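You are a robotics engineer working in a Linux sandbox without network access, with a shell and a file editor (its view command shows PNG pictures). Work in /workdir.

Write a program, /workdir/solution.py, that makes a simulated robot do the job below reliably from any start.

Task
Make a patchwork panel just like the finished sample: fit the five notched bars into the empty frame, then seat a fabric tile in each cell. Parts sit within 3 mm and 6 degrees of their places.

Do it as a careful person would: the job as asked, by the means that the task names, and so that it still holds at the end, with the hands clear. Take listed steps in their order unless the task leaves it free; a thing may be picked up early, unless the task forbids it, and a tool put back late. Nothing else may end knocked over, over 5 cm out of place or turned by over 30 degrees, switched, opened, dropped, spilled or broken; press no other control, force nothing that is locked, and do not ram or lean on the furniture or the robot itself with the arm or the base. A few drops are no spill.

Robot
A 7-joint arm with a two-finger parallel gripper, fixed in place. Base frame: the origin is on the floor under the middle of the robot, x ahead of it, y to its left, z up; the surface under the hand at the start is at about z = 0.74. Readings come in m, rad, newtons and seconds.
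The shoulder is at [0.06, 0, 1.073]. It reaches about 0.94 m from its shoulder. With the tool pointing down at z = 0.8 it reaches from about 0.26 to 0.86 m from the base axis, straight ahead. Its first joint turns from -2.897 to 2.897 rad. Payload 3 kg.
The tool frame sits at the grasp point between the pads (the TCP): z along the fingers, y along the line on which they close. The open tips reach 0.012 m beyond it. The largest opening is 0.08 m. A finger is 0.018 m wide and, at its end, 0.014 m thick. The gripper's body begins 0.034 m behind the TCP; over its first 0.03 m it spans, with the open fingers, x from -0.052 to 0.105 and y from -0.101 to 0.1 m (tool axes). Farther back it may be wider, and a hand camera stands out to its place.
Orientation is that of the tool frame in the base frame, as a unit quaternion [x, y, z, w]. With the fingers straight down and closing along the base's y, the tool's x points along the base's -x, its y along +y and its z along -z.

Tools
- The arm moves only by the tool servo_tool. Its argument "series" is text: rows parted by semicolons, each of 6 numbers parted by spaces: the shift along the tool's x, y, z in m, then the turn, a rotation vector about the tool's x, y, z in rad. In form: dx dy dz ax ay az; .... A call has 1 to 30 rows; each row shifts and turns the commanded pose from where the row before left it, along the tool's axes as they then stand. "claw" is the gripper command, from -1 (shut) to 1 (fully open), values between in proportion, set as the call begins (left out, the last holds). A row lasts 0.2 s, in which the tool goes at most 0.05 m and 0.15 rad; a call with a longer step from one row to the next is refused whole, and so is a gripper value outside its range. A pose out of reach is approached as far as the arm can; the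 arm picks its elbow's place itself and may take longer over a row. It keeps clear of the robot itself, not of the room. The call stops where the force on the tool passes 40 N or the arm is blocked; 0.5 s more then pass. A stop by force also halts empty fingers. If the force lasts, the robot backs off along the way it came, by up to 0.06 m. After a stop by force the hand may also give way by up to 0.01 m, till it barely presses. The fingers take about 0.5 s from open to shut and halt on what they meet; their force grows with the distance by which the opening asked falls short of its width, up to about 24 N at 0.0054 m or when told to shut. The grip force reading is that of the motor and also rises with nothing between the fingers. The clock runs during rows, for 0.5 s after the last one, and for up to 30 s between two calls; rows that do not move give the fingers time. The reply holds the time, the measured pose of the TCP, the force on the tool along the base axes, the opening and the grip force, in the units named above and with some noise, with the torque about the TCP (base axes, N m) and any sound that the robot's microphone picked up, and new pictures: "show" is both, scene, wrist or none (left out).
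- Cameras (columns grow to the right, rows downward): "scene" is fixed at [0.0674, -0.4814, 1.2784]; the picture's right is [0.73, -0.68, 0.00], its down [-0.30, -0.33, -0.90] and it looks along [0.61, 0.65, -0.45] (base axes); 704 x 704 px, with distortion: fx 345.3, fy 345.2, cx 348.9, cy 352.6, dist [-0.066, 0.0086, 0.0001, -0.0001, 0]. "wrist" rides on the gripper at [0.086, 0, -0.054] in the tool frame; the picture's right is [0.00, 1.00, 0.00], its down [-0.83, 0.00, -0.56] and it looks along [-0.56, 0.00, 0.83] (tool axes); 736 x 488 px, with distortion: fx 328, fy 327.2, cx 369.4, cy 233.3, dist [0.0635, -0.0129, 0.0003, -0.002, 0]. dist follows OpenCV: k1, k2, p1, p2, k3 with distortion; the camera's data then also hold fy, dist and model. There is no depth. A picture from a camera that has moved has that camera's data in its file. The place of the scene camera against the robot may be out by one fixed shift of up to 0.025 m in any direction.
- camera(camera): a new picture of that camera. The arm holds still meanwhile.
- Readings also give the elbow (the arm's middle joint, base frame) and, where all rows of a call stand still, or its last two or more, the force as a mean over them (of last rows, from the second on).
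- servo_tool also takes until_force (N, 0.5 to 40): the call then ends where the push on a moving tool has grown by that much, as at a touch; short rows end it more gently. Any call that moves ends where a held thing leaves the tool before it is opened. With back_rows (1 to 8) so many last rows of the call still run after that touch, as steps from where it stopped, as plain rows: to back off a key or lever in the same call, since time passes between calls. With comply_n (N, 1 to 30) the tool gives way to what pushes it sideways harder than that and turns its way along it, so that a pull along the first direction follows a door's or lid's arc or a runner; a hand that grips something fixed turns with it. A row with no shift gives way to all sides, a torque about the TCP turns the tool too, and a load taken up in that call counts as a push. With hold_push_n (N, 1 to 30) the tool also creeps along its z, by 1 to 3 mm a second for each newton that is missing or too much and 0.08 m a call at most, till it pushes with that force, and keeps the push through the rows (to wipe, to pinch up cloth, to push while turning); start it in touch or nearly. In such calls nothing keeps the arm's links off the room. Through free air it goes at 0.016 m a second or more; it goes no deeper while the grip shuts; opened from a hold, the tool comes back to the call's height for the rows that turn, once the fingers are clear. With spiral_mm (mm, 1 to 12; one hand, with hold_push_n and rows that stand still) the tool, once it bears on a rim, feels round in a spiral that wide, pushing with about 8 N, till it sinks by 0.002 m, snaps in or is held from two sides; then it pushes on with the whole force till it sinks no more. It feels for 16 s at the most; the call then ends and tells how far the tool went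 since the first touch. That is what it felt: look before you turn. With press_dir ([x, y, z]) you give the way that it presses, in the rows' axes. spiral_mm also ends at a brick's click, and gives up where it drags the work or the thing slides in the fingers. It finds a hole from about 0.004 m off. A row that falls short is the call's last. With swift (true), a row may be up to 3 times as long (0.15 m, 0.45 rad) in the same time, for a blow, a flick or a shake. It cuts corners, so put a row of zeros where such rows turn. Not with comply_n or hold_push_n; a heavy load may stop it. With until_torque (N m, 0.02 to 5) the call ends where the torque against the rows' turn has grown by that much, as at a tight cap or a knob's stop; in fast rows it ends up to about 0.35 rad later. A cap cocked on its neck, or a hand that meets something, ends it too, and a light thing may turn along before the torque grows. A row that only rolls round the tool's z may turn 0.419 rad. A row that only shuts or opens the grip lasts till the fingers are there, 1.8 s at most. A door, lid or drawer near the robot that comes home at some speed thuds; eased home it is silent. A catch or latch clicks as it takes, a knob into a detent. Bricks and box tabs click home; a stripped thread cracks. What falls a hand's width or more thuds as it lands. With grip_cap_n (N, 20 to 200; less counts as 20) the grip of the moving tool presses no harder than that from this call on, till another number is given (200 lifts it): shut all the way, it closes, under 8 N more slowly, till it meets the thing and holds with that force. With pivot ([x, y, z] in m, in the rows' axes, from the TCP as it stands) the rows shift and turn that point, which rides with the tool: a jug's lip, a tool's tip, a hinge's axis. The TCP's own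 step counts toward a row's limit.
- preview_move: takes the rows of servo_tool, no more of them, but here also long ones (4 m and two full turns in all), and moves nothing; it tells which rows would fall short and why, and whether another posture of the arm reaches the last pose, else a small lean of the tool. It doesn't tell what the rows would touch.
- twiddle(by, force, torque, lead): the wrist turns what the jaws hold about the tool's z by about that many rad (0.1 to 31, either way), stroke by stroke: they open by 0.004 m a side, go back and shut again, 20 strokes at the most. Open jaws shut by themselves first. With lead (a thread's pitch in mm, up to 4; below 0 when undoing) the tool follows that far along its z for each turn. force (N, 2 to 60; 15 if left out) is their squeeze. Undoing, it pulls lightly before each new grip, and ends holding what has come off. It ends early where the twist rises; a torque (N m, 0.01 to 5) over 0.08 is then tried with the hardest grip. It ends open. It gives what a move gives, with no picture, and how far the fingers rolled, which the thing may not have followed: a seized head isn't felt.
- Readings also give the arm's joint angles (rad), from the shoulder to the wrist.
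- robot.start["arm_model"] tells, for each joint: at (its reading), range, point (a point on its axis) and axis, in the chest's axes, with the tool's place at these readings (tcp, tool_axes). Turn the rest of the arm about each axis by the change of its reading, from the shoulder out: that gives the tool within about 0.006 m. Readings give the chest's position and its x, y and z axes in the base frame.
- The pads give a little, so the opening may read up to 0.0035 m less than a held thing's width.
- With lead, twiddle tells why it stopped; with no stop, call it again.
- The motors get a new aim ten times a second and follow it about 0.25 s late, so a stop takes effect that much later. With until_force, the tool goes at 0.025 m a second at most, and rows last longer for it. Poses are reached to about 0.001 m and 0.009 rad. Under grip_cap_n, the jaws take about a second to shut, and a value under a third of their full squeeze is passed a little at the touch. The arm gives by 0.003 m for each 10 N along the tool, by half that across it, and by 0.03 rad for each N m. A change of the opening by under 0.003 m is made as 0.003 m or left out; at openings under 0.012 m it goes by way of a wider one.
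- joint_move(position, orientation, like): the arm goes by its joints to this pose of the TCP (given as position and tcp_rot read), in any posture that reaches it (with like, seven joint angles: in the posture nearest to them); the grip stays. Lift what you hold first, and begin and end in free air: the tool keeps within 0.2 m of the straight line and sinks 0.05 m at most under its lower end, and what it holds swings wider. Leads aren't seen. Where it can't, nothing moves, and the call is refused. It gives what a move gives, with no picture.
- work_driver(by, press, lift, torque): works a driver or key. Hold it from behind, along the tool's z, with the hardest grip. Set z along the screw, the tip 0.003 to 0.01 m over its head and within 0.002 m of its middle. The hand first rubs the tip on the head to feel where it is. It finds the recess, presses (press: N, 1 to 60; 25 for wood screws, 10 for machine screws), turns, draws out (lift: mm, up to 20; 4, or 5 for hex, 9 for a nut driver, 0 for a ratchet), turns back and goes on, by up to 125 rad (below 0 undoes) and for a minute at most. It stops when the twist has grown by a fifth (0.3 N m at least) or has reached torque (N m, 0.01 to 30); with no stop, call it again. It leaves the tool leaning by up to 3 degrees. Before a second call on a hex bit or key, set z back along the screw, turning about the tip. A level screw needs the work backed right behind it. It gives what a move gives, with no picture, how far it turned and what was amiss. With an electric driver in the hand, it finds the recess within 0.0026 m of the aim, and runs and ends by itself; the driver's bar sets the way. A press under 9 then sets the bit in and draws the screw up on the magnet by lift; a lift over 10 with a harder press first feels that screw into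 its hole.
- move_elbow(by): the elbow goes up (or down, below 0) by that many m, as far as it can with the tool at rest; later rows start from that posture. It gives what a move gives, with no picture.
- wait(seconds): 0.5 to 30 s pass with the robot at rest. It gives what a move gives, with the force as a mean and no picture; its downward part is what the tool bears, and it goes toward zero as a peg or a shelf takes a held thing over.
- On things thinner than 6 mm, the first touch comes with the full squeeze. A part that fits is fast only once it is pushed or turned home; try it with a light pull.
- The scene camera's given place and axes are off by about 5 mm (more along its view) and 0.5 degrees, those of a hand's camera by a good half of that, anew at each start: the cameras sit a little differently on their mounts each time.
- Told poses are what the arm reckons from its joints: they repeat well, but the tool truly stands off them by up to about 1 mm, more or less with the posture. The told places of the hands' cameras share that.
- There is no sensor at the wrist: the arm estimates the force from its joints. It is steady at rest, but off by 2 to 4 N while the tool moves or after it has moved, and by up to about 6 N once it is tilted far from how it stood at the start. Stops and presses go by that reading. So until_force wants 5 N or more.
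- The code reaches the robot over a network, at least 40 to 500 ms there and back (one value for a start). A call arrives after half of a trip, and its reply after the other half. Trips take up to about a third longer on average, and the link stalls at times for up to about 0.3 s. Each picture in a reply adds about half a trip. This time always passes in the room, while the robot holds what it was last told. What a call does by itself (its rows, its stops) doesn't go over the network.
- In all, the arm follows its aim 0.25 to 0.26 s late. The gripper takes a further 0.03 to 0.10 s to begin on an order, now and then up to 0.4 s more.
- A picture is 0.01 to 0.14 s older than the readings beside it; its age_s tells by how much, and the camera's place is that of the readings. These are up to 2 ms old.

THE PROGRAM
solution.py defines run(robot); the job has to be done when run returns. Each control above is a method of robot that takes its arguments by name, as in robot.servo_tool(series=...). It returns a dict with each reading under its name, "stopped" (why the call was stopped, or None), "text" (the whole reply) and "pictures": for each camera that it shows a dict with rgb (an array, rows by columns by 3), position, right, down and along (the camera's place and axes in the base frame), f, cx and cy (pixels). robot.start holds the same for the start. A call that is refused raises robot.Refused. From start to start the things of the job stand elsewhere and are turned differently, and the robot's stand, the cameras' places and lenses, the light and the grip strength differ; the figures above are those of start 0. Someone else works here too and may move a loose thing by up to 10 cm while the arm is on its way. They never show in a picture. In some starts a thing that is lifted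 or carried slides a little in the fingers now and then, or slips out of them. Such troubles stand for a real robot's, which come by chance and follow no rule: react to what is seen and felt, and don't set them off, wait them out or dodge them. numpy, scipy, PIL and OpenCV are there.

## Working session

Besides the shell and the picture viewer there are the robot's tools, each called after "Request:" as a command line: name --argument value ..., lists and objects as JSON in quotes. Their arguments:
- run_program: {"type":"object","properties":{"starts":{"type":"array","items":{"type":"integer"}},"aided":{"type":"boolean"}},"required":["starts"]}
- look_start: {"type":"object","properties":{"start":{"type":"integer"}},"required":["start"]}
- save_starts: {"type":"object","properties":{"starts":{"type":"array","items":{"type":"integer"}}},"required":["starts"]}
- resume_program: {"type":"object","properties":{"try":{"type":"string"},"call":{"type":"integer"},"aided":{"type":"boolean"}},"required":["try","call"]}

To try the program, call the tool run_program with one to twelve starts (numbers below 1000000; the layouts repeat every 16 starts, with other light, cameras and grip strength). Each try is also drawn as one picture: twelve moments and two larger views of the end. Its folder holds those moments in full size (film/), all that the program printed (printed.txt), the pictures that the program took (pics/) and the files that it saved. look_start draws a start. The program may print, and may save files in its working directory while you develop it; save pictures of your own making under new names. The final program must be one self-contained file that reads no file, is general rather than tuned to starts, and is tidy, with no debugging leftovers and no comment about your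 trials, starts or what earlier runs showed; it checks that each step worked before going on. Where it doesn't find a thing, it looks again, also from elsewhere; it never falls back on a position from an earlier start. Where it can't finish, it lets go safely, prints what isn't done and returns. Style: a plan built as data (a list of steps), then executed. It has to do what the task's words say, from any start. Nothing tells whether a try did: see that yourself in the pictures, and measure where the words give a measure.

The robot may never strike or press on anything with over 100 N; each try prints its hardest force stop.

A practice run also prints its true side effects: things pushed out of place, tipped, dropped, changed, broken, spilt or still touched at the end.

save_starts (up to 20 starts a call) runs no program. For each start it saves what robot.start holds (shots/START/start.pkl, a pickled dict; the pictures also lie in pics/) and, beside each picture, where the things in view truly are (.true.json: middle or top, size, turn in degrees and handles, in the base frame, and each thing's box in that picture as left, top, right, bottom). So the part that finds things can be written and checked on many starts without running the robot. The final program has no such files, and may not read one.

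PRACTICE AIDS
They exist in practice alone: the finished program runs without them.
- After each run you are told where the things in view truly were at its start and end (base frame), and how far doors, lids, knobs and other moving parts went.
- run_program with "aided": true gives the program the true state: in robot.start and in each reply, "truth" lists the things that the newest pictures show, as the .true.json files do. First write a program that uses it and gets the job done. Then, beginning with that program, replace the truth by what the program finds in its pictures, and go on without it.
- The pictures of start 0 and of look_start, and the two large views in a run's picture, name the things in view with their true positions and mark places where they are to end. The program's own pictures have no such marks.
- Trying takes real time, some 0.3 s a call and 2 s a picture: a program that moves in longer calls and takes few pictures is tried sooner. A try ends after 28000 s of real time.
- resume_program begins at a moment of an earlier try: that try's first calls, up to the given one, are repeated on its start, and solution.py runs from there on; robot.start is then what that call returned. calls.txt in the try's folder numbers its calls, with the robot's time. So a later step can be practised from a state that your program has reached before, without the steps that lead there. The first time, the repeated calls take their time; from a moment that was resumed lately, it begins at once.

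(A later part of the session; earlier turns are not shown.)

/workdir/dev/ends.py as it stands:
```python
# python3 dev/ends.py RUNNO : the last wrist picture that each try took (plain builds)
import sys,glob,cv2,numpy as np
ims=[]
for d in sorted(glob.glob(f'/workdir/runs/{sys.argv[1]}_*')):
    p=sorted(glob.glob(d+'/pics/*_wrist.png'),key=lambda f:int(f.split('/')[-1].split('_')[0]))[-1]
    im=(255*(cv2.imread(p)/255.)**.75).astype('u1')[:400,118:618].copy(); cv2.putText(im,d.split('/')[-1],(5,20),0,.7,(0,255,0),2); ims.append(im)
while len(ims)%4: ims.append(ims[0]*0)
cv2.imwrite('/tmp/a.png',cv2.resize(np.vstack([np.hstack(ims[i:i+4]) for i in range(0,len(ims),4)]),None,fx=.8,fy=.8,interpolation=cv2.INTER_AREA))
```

Request:
run_program --starts '[5006,5007,5008,5009,5010,5011,5012,5013,5014,5015,5016,5017]'

```text
start 5006: the program ran to its end; ended at 963 s after 569 calls; force stops 0; side effects: none; picture: runs/055_start5006/film.png
truly, at the start (base frame, m): empty panel frame middle [0.724, -0.064, 0.752], turned -90.0 degrees; long lattice bar middle [0.723, 0.239, 0.762], turned -86.0 degrees; long lattice bar middle [0.684, 0.236, 0.762], turned -86.0 degrees; short lattice bar middle [0.644, 0.233, 0.762], turned -86.0 degrees; short lattice bar middle [0.604, 0.23, 0.762], turned -86.0 degrees; short lattice bar middle [0.564, 0.227, 0.762], turned -86.0 degrees; red fabric tile middle [0.678, -0.302, 0.752], turned 26.0 degrees; two-colour fabric tile middle [0.819, -0.346, 0.752], turned -100.0 degrees; two-colour fabric tile middle [0.669, -0.454, 0.752], turned -90.0 degrees; red fabric tile middle [0.402, -0.191, 0.752], turned -174.0 degrees; yellow fabric tile middle [0.614, 0.371, 0.752], turned -26.0 degrees; blue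 fabric tile middle [0.57, -0.367, 0.752], turned -172.0 degrees; blue fabric tile middle [0.908, 0.106, 0.752], turned 92.0 degrees; yellow fabric tile middle [0.572, -0.499, 0.752], turned -170.0 degrees; red fabric tile middle [0.504, -0.156, 0.752], turned -110.0 degrees; two-colour fabric tile middle [0.487, -0.251, 0.752], turned 72.0 degrees
truly, at the end (base frame, m): 
yellow tile in row 2, column 1: the fingers did not close on the part
The panel is finished.

start 5007: the program ran to its end; ended at 930 s after 527 calls; force stops 0; side effects: none; picture: runs/055_start5007/film.png
truly, at the start (base frame, m): empty panel frame middle [0.739, 0.045, 0.752], turned -74.0 degrees; long lattice bar middle [0.597, 0.436, 0.747], turned -104.0 degrees; long lattice bar middle [0.577, 0.136, 0.747], turned 96.0 degrees; short lattice bar middle [0.842, 0.326, 0.762], turned -118.0 degrees; short lattice bar middle [0.806, 0.345, 0.762], turned -118.0 degrees; short lattice bar middle [0.771, 0.363, 0.762], turned -118.0 degrees; red fabric tile middle [0.557, -0.196, 0.752], turned 136.0 degrees; two-colour fabric tile middle [0.759, -0.162, 0.752], turned -101.0 degrees; two-colour fabric tile middle [0.412, -0.091, 0.752], turned 140.0 degrees; red fabric tile middle [0.548, -0.05, 0.752], turned -72.0 degrees; yellow fabric tile middle [0.396, 0.027, 0.752], turned 36.0 degrees; blue fabric tile middle [0.399, -0.232, 0.752], turned 79.0 degrees; blue fabric tile middle [0.508, 0.04, 0.752], turned 94.0 degrees; yellow fabric tile middle [0.721, -0.398, 0.752], turned -134.0 degrees; red fabric tile middle [0.603, -0.419, 0.752], turned -27.0 degrees; two-colour fabric tile middle [0.761, -0.296, 0.752], turned -12.0 degrees
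truly, at the end (base frame, m): empty panel frame middle [0.739, 0.045, 0.752], turned -74.0 degrees; long lattice bar middle [0.767, 0.053, 0.757], turned -74.0 degrees; long lattice bar middle [0.712, 0.037, 0.757], turned 106.0 degrees; short lattice bar middle [0.724, 0.1, 0.757], turned -164.0 degrees; short lattice bar middle [0.74, 0.045, 0.757], turned -164.0 degrees; short lattice bar middle [0.755, -0.01, 0.757], turned -164.0 degrees; red fabric tile middle [0.708, -0.053, 0.762], turned 106.0 degrees; two-colour fabric tile middle [0.676, 0.057, 0.762], turned 106.0 degrees; two-colour fabric tile middle [0.692, 0.002, 0.762], turned -164.0 degrees; red fabric tile middle [0.77, 0.143, 0.762], turned -74.0 degrees; yellow fabric tile middle [0.716, 0.127, 0.762], turned 106.0 degrees; blue fabric tile middle [0.748, 0.017, 0.762], turned 16.0 degrees; blue fabric tile middle [0.732, 0.072, 0.762], turned 106.0 degrees; yellow fabric tile middle [0.763, -0.038, 0.762], turned -164.0 degrees; red fabric tile middle [0.818, -0.022, 0.762], turned 16.0 degrees; two-colour fabric tile middle [0.787, 0.088, 0.762], turned 16.0 degrees
The panel is finished.

start 5008: the program ran to its end; ended at 870 s after 526 calls; force stops 0; side effects: none; picture: runs/055_start5008/film.png
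truly, at the start (base frame, m): empty panel frame middle [0.671, 0.051, 0.752], turned -84.0 degrees; long lattice bar middle [0.767, 0.216, 0.747], turned -1.0 degrees; long lattice bar middle [0.724, 0.381, 0.762], turned -92.0 degrees; short lattice bar middle [0.684, 0.383, 0.762], turned -92.0 degrees; short lattice bar middle [0.644, 0.384, 0.762], turned -92.0 degrees; short lattice bar middle [0.604, 0.386, 0.762], turned -92.0 degrees; red fabric tile middle [0.512, -0.323, 0.752], turned -147.0 degrees; two-colour fabric tile middle [0.483, -0.128, 0.752], turned 163.0 degrees; two-colour fabric tile middle [0.648, -0.149, 0.752], turned 127.0 degrees; red fabric tile middle [0.537, -0.215, 0.752], turned -29.0 degrees; yellow fabric tile middle [0.408, 0.3, 0.752], turned 22.0 degrees; blue fabric tile middle [0.865, -0.121, 0.752], turned -108.0 degrees; blue fabric tile middle [0.43, 0.406, 0.752], turned -1.0 degrees; yellow fabric tile middle [0.338, -0.086, 0.752], turned -165.0 degrees; red fabric tile middle [0.468, -0.012, 0.752], turned -57.0 degrees; two-colour fabric tile middle [0.503, 0.194, 0.752], turned 129.0 degrees
truly, at the end (base frame, m): 
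red tile in row 3, column 1: the part is not where it was
The panel is finished.

start 5009: the program ran to its end; ended at 979 s after 600 calls; force stops 0; side effects: none; picture: runs/055_start5009/film.png
truly, at the start (base frame, m): empty panel frame middle [0.634, 0.037, 0.752], turned -92.0 degrees; long lattice bar middle [0.795, 0.339, 0.751], turned -149.0 degrees; long lattice bar middle [0.675, 0.32, 0.762], turned -90.0 degrees; short lattice bar middle [0.635, 0.319, 0.762], turned -90.0 degrees; short lattice bar middle [0.595, 0.319, 0.762], turned -90.0 degrees; short lattice bar middle [0.555, 0.319, 0.762], turned -90.0 degrees; red fabric tile middle [0.494, -0.374, 0.752], turned 96.0 degrees; two-colour fabric tile middle [0.701, -0.305, 0.752], turned 151.0 degrees; two-colour fabric tile middle [0.571, -0.258, 0.752], turned -146.0 degrees; red fabric tile middle [0.901, -0.164, 0.752], turned -8.0 degrees; yellow fabric tile middle [0.591, 0.45, 0.752], turned 97.0 degrees; blue fabric tile middle [0.474, -0.14, 0.752], turned 139.0 degrees; blue fabric tile middle [0.379, 0.241, 0.752], turned 96.0 degrees; yellow fabric tile middle [0.3, -0.135, 0.752], turned 95.0 degrees; red fabric tile middle [0.788, -0.108, 0.752], turned -13.0 degrees; two-colour fabric tile middle [0.723, -0.208, 0.752], turned 111.0 degrees
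truly, at the end (base frame, m): 
The panel is finished.

start 5010: the program ran to its end; ended at 1028 s after 549 calls; force stops 0; side effects: none; picture: runs/055_start5010/film.png
truly, at the start (base frame, m): empty panel frame middle [0.71, 0.17, 0.752], turned -90.0 degrees; long lattice bar middle [0.608, 0.325, 0.747], turned 4.0 degrees; long lattice bar middle [0.566, 0.602, 0.747], turned -7.0 degrees; short lattice bar middle [0.723, 0.445, 0.762], turned -95.0 degrees; short lattice bar middle [0.684, 0.448, 0.762], turned -95.0 degrees; short lattice bar middle [0.644, 0.452, 0.762], turned -95.0 degrees; red fabric tile middle [0.648, -0.033, 0.752], turned -145.0 degrees; two-colour fabric tile middle [0.758, -0.135, 0.752], turned -109.0 degrees; two-colour fabric tile middle [0.611, -0.149, 0.752], turned -84.0 degrees; red fabric tile middle [0.871, -0.119, 0.752], turned -82.0 degrees; yellow fabric tile middle [0.542, 0.416, 0.752], turned 65.0 degrees; blue fabric tile middle [0.438, 0.056, 0.752], turned -168.0 degrees; blue fabric tile middle [0.545, 0.094, 0.752], turned -6.0 degrees; yellow fabric tile middle [0.589, -0.248, 0.752], turned 101.0 degrees; red fabric tile middle [0.778, -0.269, 0.752], turned 56.0 degrees; two-colour fabric tile middle [0.511, -0.074, 0.752], turned -91.0 degrees
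truly, at the end (base frame, m): 
The panel is finished.

start 5011: the program ran to its end; ended at 930 s after 568 calls; force stops 0; side effects: none; picture: runs/055_start5011/film.png
truly, at the start (base frame, m): empty panel frame middle [0.663, 0.109, 0.752], turned 0.0 degrees; long lattice bar middle [0.725, 0.366, 0.762], turned -85.0 degrees; long lattice bar middle [0.768, 0.378, 0.747], turned 104.0 degrees; short lattice bar middle [0.645, 0.36, 0.762], turned -85.0 degrees; short lattice bar middle [0.606, 0.357, 0.762], turned -85.0 degrees; short lattice bar middle [0.566, 0.353, 0.762], turned -85.0 degrees; red fabric tile middle [0.668, -0.099, 0.752], turned 33.0 degrees; two-colour fabric tile middle [0.469, -0.072, 0.752], turned 47.0 degrees; two-colour fabric tile middle [0.72, -0.18, 0.752], turned 161.0 degrees; red fabric tile middle [0.836, -0.221, 0.752], turned -159.0 degrees; yellow fabric tile middle [0.476, 0.196, 0.752], turned -105.0 degrees; blue fabric tile middle [0.799, -0.377, 0.752], turned 3.0 degrees; blue fabric tile middle [0.52, 0.526, 0.752], turned -24.0 degrees; yellow fabric tile middle [0.737, -0.29, 0.752], turned 174.0 degrees; red fabric tile middle [0.445, -0.247, 0.752], turned 70.0 degrees; two-colour fabric tile middle [0.555, -0.059, 0.752], turned -134.0 degrees
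truly, at the end (base frame, m): 
The panel is finished.

start 5012: the program ran to its end; ended at 1021 s after 583 calls; force stops 0; side effects: none; picture: runs/055_start5012/film.png
truly, at the start (base frame, m): empty panel frame middle [0.66, 0.02, 0.752], turned -90.0 degrees; long lattice bar middle [0.795, 0.319, 0.762], turned -98.0 degrees; long lattice bar middle [0.86, 0.335, 0.747], turned 63.0 degrees; short lattice bar middle [0.715, 0.33, 0.762], turned -98.0 degrees; short lattice bar middle [0.676, 0.336, 0.762], turned -98.0 degrees; short lattice bar middle [0.636, 0.341, 0.762], turned -98.0 degrees; red fabric tile middle [0.362, -0.209, 0.752], turned -74.0 degrees; two-colour fabric tile middle [0.819, -0.421, 0.752], turned 26.0 degrees; two-colour fabric tile middle [0.657, -0.346, 0.752], turned -5.0 degrees; red fabric tile middle [0.544, -0.367, 0.752], turned -160.0 degrees; yellow fabric tile middle [0.421, 0.236, 0.752], turned -83.0 degrees; blue fabric tile middle [0.49, 0.011, 0.752], turned -77.0 degrees; blue fabric tile middle [0.574, 0.512, 0.752], turned -82.0 degrees; yellow fabric tile middle [0.441, -0.151, 0.752], turned -30.0 degrees; red fabric tile middle [0.62, -0.157, 0.752], turned -48.0 degrees; two-colour fabric tile middle [0.643, -0.26, 0.752], turned 128.0 degrees
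truly, at the end (base frame, m): 
red tile in row 1, column 1: the part is not where it was
yellow tile in row 2, column 4: the arm was stopped: stopped in row 6: the held thing left the tool; the commanded pose is now the measured one
The panel is finished.

start 5013: the program ran to its end; ended at 1034 s after 575 calls; force stops 0; side effects: none; picture: runs/055_start5013/film.png
truly, at the start (base frame, m): empty panel frame middle [0.664, 0.088, 0.752], turned -96.0 degrees; long lattice bar middle [0.817, 0.423, 0.747], turned 100.0 degrees; long lattice bar middle [0.697, 0.356, 0.762], turned -116.0 degrees; short lattice bar middle [0.661, 0.374, 0.762], turned -116.0 degrees; short lattice bar middle [0.625, 0.392, 0.762], turned -116.0 degrees; short lattice bar middle [0.589, 0.41, 0.762], turned -116.0 degrees; red fabric tile middle [0.694, -0.194, 0.752], turned 1.0 degrees; two-colour fabric tile middle [0.843, -0.251, 0.752], turned 165.0 degrees; two-colour fabric tile middle [0.764, -0.128, 0.752], turned 6.0 degrees; red fabric tile middle [0.603, -0.303, 0.752], turned -107.0 degrees; yellow fabric tile middle [0.488, 0.407, 0.752], turned 70.0 degrees; blue fabric tile middle [0.669, -0.428, 0.752], turned 91.0 degrees; blue fabric tile middle [0.453, 0.049, 0.752], turned -85.0 degrees; yellow fabric tile middle [0.298, -0.22, 0.752], turned 159.0 degrees; red fabric tile middle [0.475, -0.098, 0.752], turned -156.0 degrees; two-colour fabric tile middle [0.456, -0.31, 0.752], turned 101.0 degrees
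truly, at the end (base frame, m): 
The panel is finished.

start 5014: the program ran to its end; ended at 976 s after 540 calls; force stops 0; side effects: none; picture: runs/055_start5014/film.png
truly, at the start (base frame, m): empty panel frame middle [0.566, 0.033, 0.752], turned 176.0 degrees; long lattice bar middle [0.859, 0.367, 0.747], turned -74.0 degrees; long lattice bar middle [0.758, 0.367, 0.762], turned -104.0 degrees; short lattice bar middle [0.719, 0.376, 0.762], turned -104.0 degrees; short lattice bar middle [0.681, 0.386, 0.762], turned -104.0 degrees; short lattice bar middle [0.642, 0.396, 0.762], turned -104.0 degrees; red fabric tile middle [0.487, -0.262, 0.752], turned -138.0 degrees; two-colour fabric tile middle [0.661, -0.142, 0.752], turned -81.0 degrees; two-colour fabric tile middle [0.573, -0.326, 0.752], turned -147.0 degrees; red fabric tile middle [0.671, -0.382, 0.752], turned -2.0 degrees; yellow fabric tile middle [0.77, 0.085, 0.752], turned -123.0 degrees; blue fabric tile middle [0.846, -0.208, 0.752], turned -7.0 degrees; blue fabric tile middle [0.68, 0.542, 0.752], turned 25.0 degrees; yellow fabric tile middle [0.7, -0.298, 0.752], turned -95.0 degrees; red fabric tile middle [0.504, -0.15, 0.752], turned -98.0 degrees; two-colour fabric tile middle [0.682, -0.216, 0.752], turned -69.0 degrees
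truly, at the end (base frame, m): 
yellow tile in row 2, column 4: no such part is in sight
The panel is finished.

start 5015: the program ran to its end; ended at 895 s after 531 calls; force stops 0; side effects: none; picture: runs/055_start5015/film.png
truly, at the start (base frame, m): empty panel frame middle [0.634, 0.091, 0.752], turned 90.0 degrees; long lattice bar middle [0.809, 0.472, 0.747], turned 91.0 degrees; long lattice bar middle [0.697, 0.436, 0.762], turned -115.0 degrees; short lattice bar middle [0.661, 0.452, 0.762], turned -115.0 degrees; short lattice bar middle [0.624, 0.469, 0.762], turned -115.0 degrees; short lattice bar middle [0.588, 0.486, 0.762], turned -115.0 degrees; red fabric tile middle [0.434, 0.013, 0.752], turned 178.0 degrees; two-colour fabric tile middle [0.675, -0.108, 0.752], turned 164.0 degrees; two-colour fabric tile middle [0.438, 0.145, 0.752], turned 90.0 degrees; red fabric tile middle [0.789, -0.084, 0.752], turned 17.0 degrees; yellow fabric tile middle [0.316, 0.315, 0.752], turned -99.0 degrees; blue fabric tile middle [0.571, -0.128, 0.752], turned -28.0 degrees; blue fabric tile middle [0.87, 0.255, 0.752], turned 103.0 degrees; yellow fabric tile middle [0.601, -0.242, 0.752], turned 26.0 degrees; red fabric tile middle [0.343, -0.202, 0.752], turned -144.0 degrees; two-colour fabric tile middle [0.459, -0.255, 0.752], turned 41.0 degrees
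truly, at the end (base frame, m): 
The panel is finished.

start 5016: the program ran to its end; ended at 1047 s after 619 calls; force stops 0; side effects: none; picture: runs/055_start5016/film.png
truly, at the start (base frame, m): empty panel frame middle [0.634, -0.057, 0.752], turned -91.0 degrees; long lattice bar middle [0.826, 0.26, 0.747], turned -89.0 degrees; long lattice bar middle [0.719, 0.207, 0.762], turned -88.0 degrees; short lattice bar middle [0.679, 0.205, 0.762], turned -88.0 degrees; short lattice bar middle [0.639, 0.204, 0.762], turned -88.0 degrees; short lattice bar middle [0.599, 0.202, 0.762], turned -88.0 degrees; red fabric tile middle [0.407, -0.39, 0.752], turned -41.0 degrees; two-colour fabric tile middle [0.771, -0.431, 0.752], turned 175.0 degrees; two-colour fabric tile middle [0.412, -0.109, 0.752], turned -95.0 degrees; red fabric tile middle [0.64, -0.322, 0.752], turned 104.0 degrees; yellow fabric tile middle [0.424, 0.171, 0.752], turned 70.0 degrees; blue fabric tile middle [0.899, -0.239, 0.752], turned 146.0 degrees; blue fabric tile middle [0.485, 0.349, 0.752], turned -106.0 degrees; yellow fabric tile middle [0.747, -0.277, 0.752], turned -158.0 degrees; red fabric tile middle [0.562, -0.385, 0.752], turned -23.0 degrees; two-colour fabric tile middle [0.385, -0.203, 0.752], turned -81.0 degrees
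truly, at the end (base frame, m): 
The panel is finished.

start 5017: the program ran to its end; ended at 936 s after 519 calls; force stops 0; side effects: none; picture: runs/055_start5017/film.png
truly, at the start (base frame, m): empty panel frame middle [0.682, -0.054, 0.752], turned -7.0 degrees; long lattice bar middle [0.834, 0.212, 0.762], turned -97.0 degrees; long lattice bar middle [0.899, 0.249, 0.747], turned -88.0 degrees; short lattice bar middle [0.755, 0.222, 0.762], turned -97.0 degrees; short lattice bar middle [0.715, 0.226, 0.762], turned -97.0 degrees; short lattice bar middle [0.675, 0.231, 0.762], turned -97.0 degrees; red fabric tile middle [0.809, -0.252, 0.752], turned -141.0 degrees; two-colour fabric tile middle [0.713, -0.232, 0.752], turned 110.0 degrees; two-colour fabric tile middle [0.426, -0.387, 0.752], turned 135.0 degrees; red fabric tile middle [0.436, -0.162, 0.752], turned -69.0 degrees; yellow fabric tile middle [0.594, 0.375, 0.752], turned 140.0 degrees; blue fabric tile middle [0.475, -0.086, 0.752], turned 0.0 degrees; blue fabric tile middle [0.34, 0.209, 0.752], turned -155.0 degrees; yellow fabric tile middle [0.659, -0.368, 0.752], turned -17.0 degrees; red fabric tile middle [0.754, -0.363, 0.752], turned -79.0 degrees; two-colour fabric tile middle [0.622, -0.254, 0.752], turned -119.0 degrees
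truly, at the end (base frame, m): empty panel frame middle [0.682, -0.054, 0.752], turned -7.0 degrees; long lattice bar middle [0.685, -0.026, 0.757], turned -7.0 degrees; long lattice bar middle [0.678, -0.083, 0.757], turned 173.0 degrees; short lattice bar middle [0.739, -0.061, 0.757], turned -97.0 degrees; short lattice bar middle [0.682, -0.054, 0.757], turned -97.0 degrees; short lattice bar middle [0.625, -0.047, 0.757], turned -97.0 degrees; red fabric tile middle [0.774, -0.008, 0.762], turned -97.0 degrees; two-colour fabric tile middle [0.647, -0.108, 0.762], turned 173.0 degrees; two-colour fabric tile middle [0.703, -0.115, 0.762], turned -97.0 degrees; red fabric tile middle [0.59, -0.101, 0.762], turned -97.0 degrees; yellow fabric tile middle [0.597, -0.045, 0.762], turned 83.0 degrees; blue fabric tile middle [0.653, -0.051, 0.762], turned -7.0 degrees; blue fabric tile middle [0.71, -0.058, 0.762], turned 173.0 degrees; yellow fabric tile middle [0.767, -0.065, 0.762], turned -7.0 degrees; red fabric tile middle [0.761, -0.122, 0.762], turned -97.0 degrees; two-colour fabric tile middle [0.717, -0.001, 0.762], turned -6.0 degrees
The panel is finished.
```

```bash
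cd /workdir; python3 dev/ends.py 049 && cp /tmp/a.png /tmp/b.png && python3 dev/ends.py 055 && python3 - <<'E'
import cv2,numpy as np
a,b=cv2.imread('/tmp/a.png'),cv2.imread('/tmp/b.png')
cv2.imwrite('/tmp/a.png',np.hstack([cv2.resize(x,None,fx=.55,fy=.55,interpolation=cv2.INTER_AREA) for x in (a,b)]))
E
cmp solution.py runs/055_start5017/solution.py && echo same
```

```text
same
```

View /tmp/a.png

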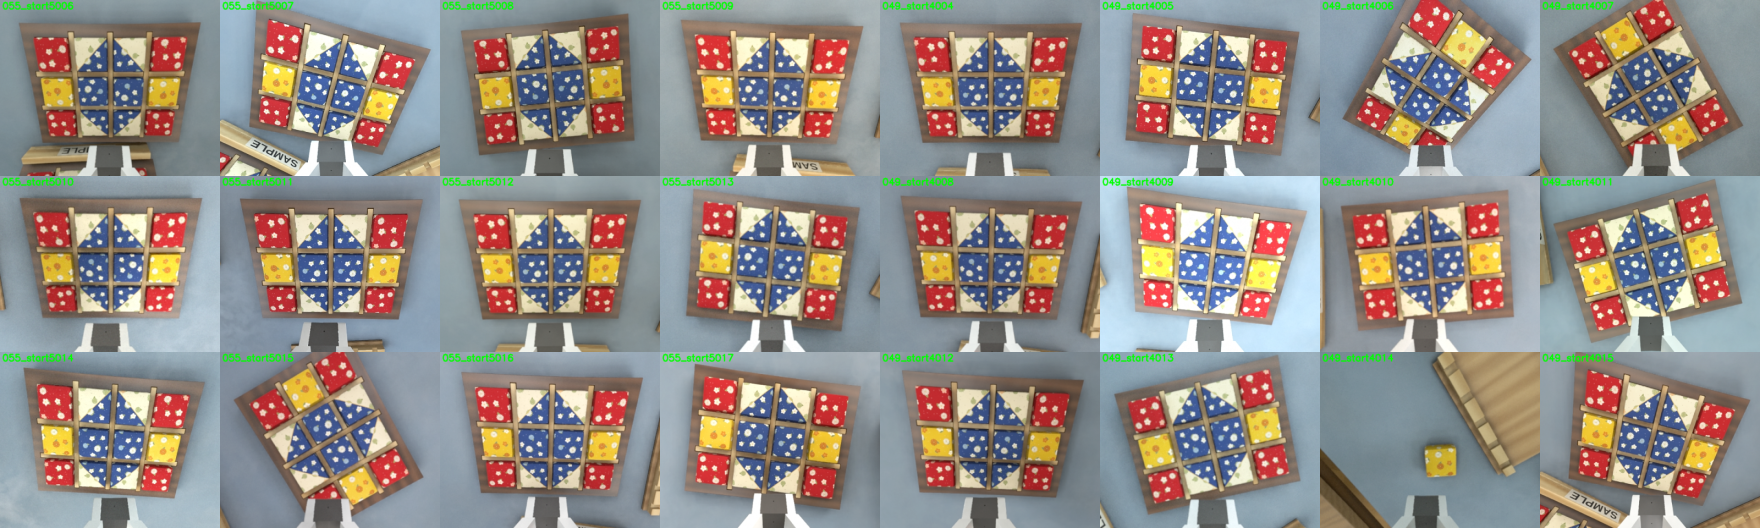

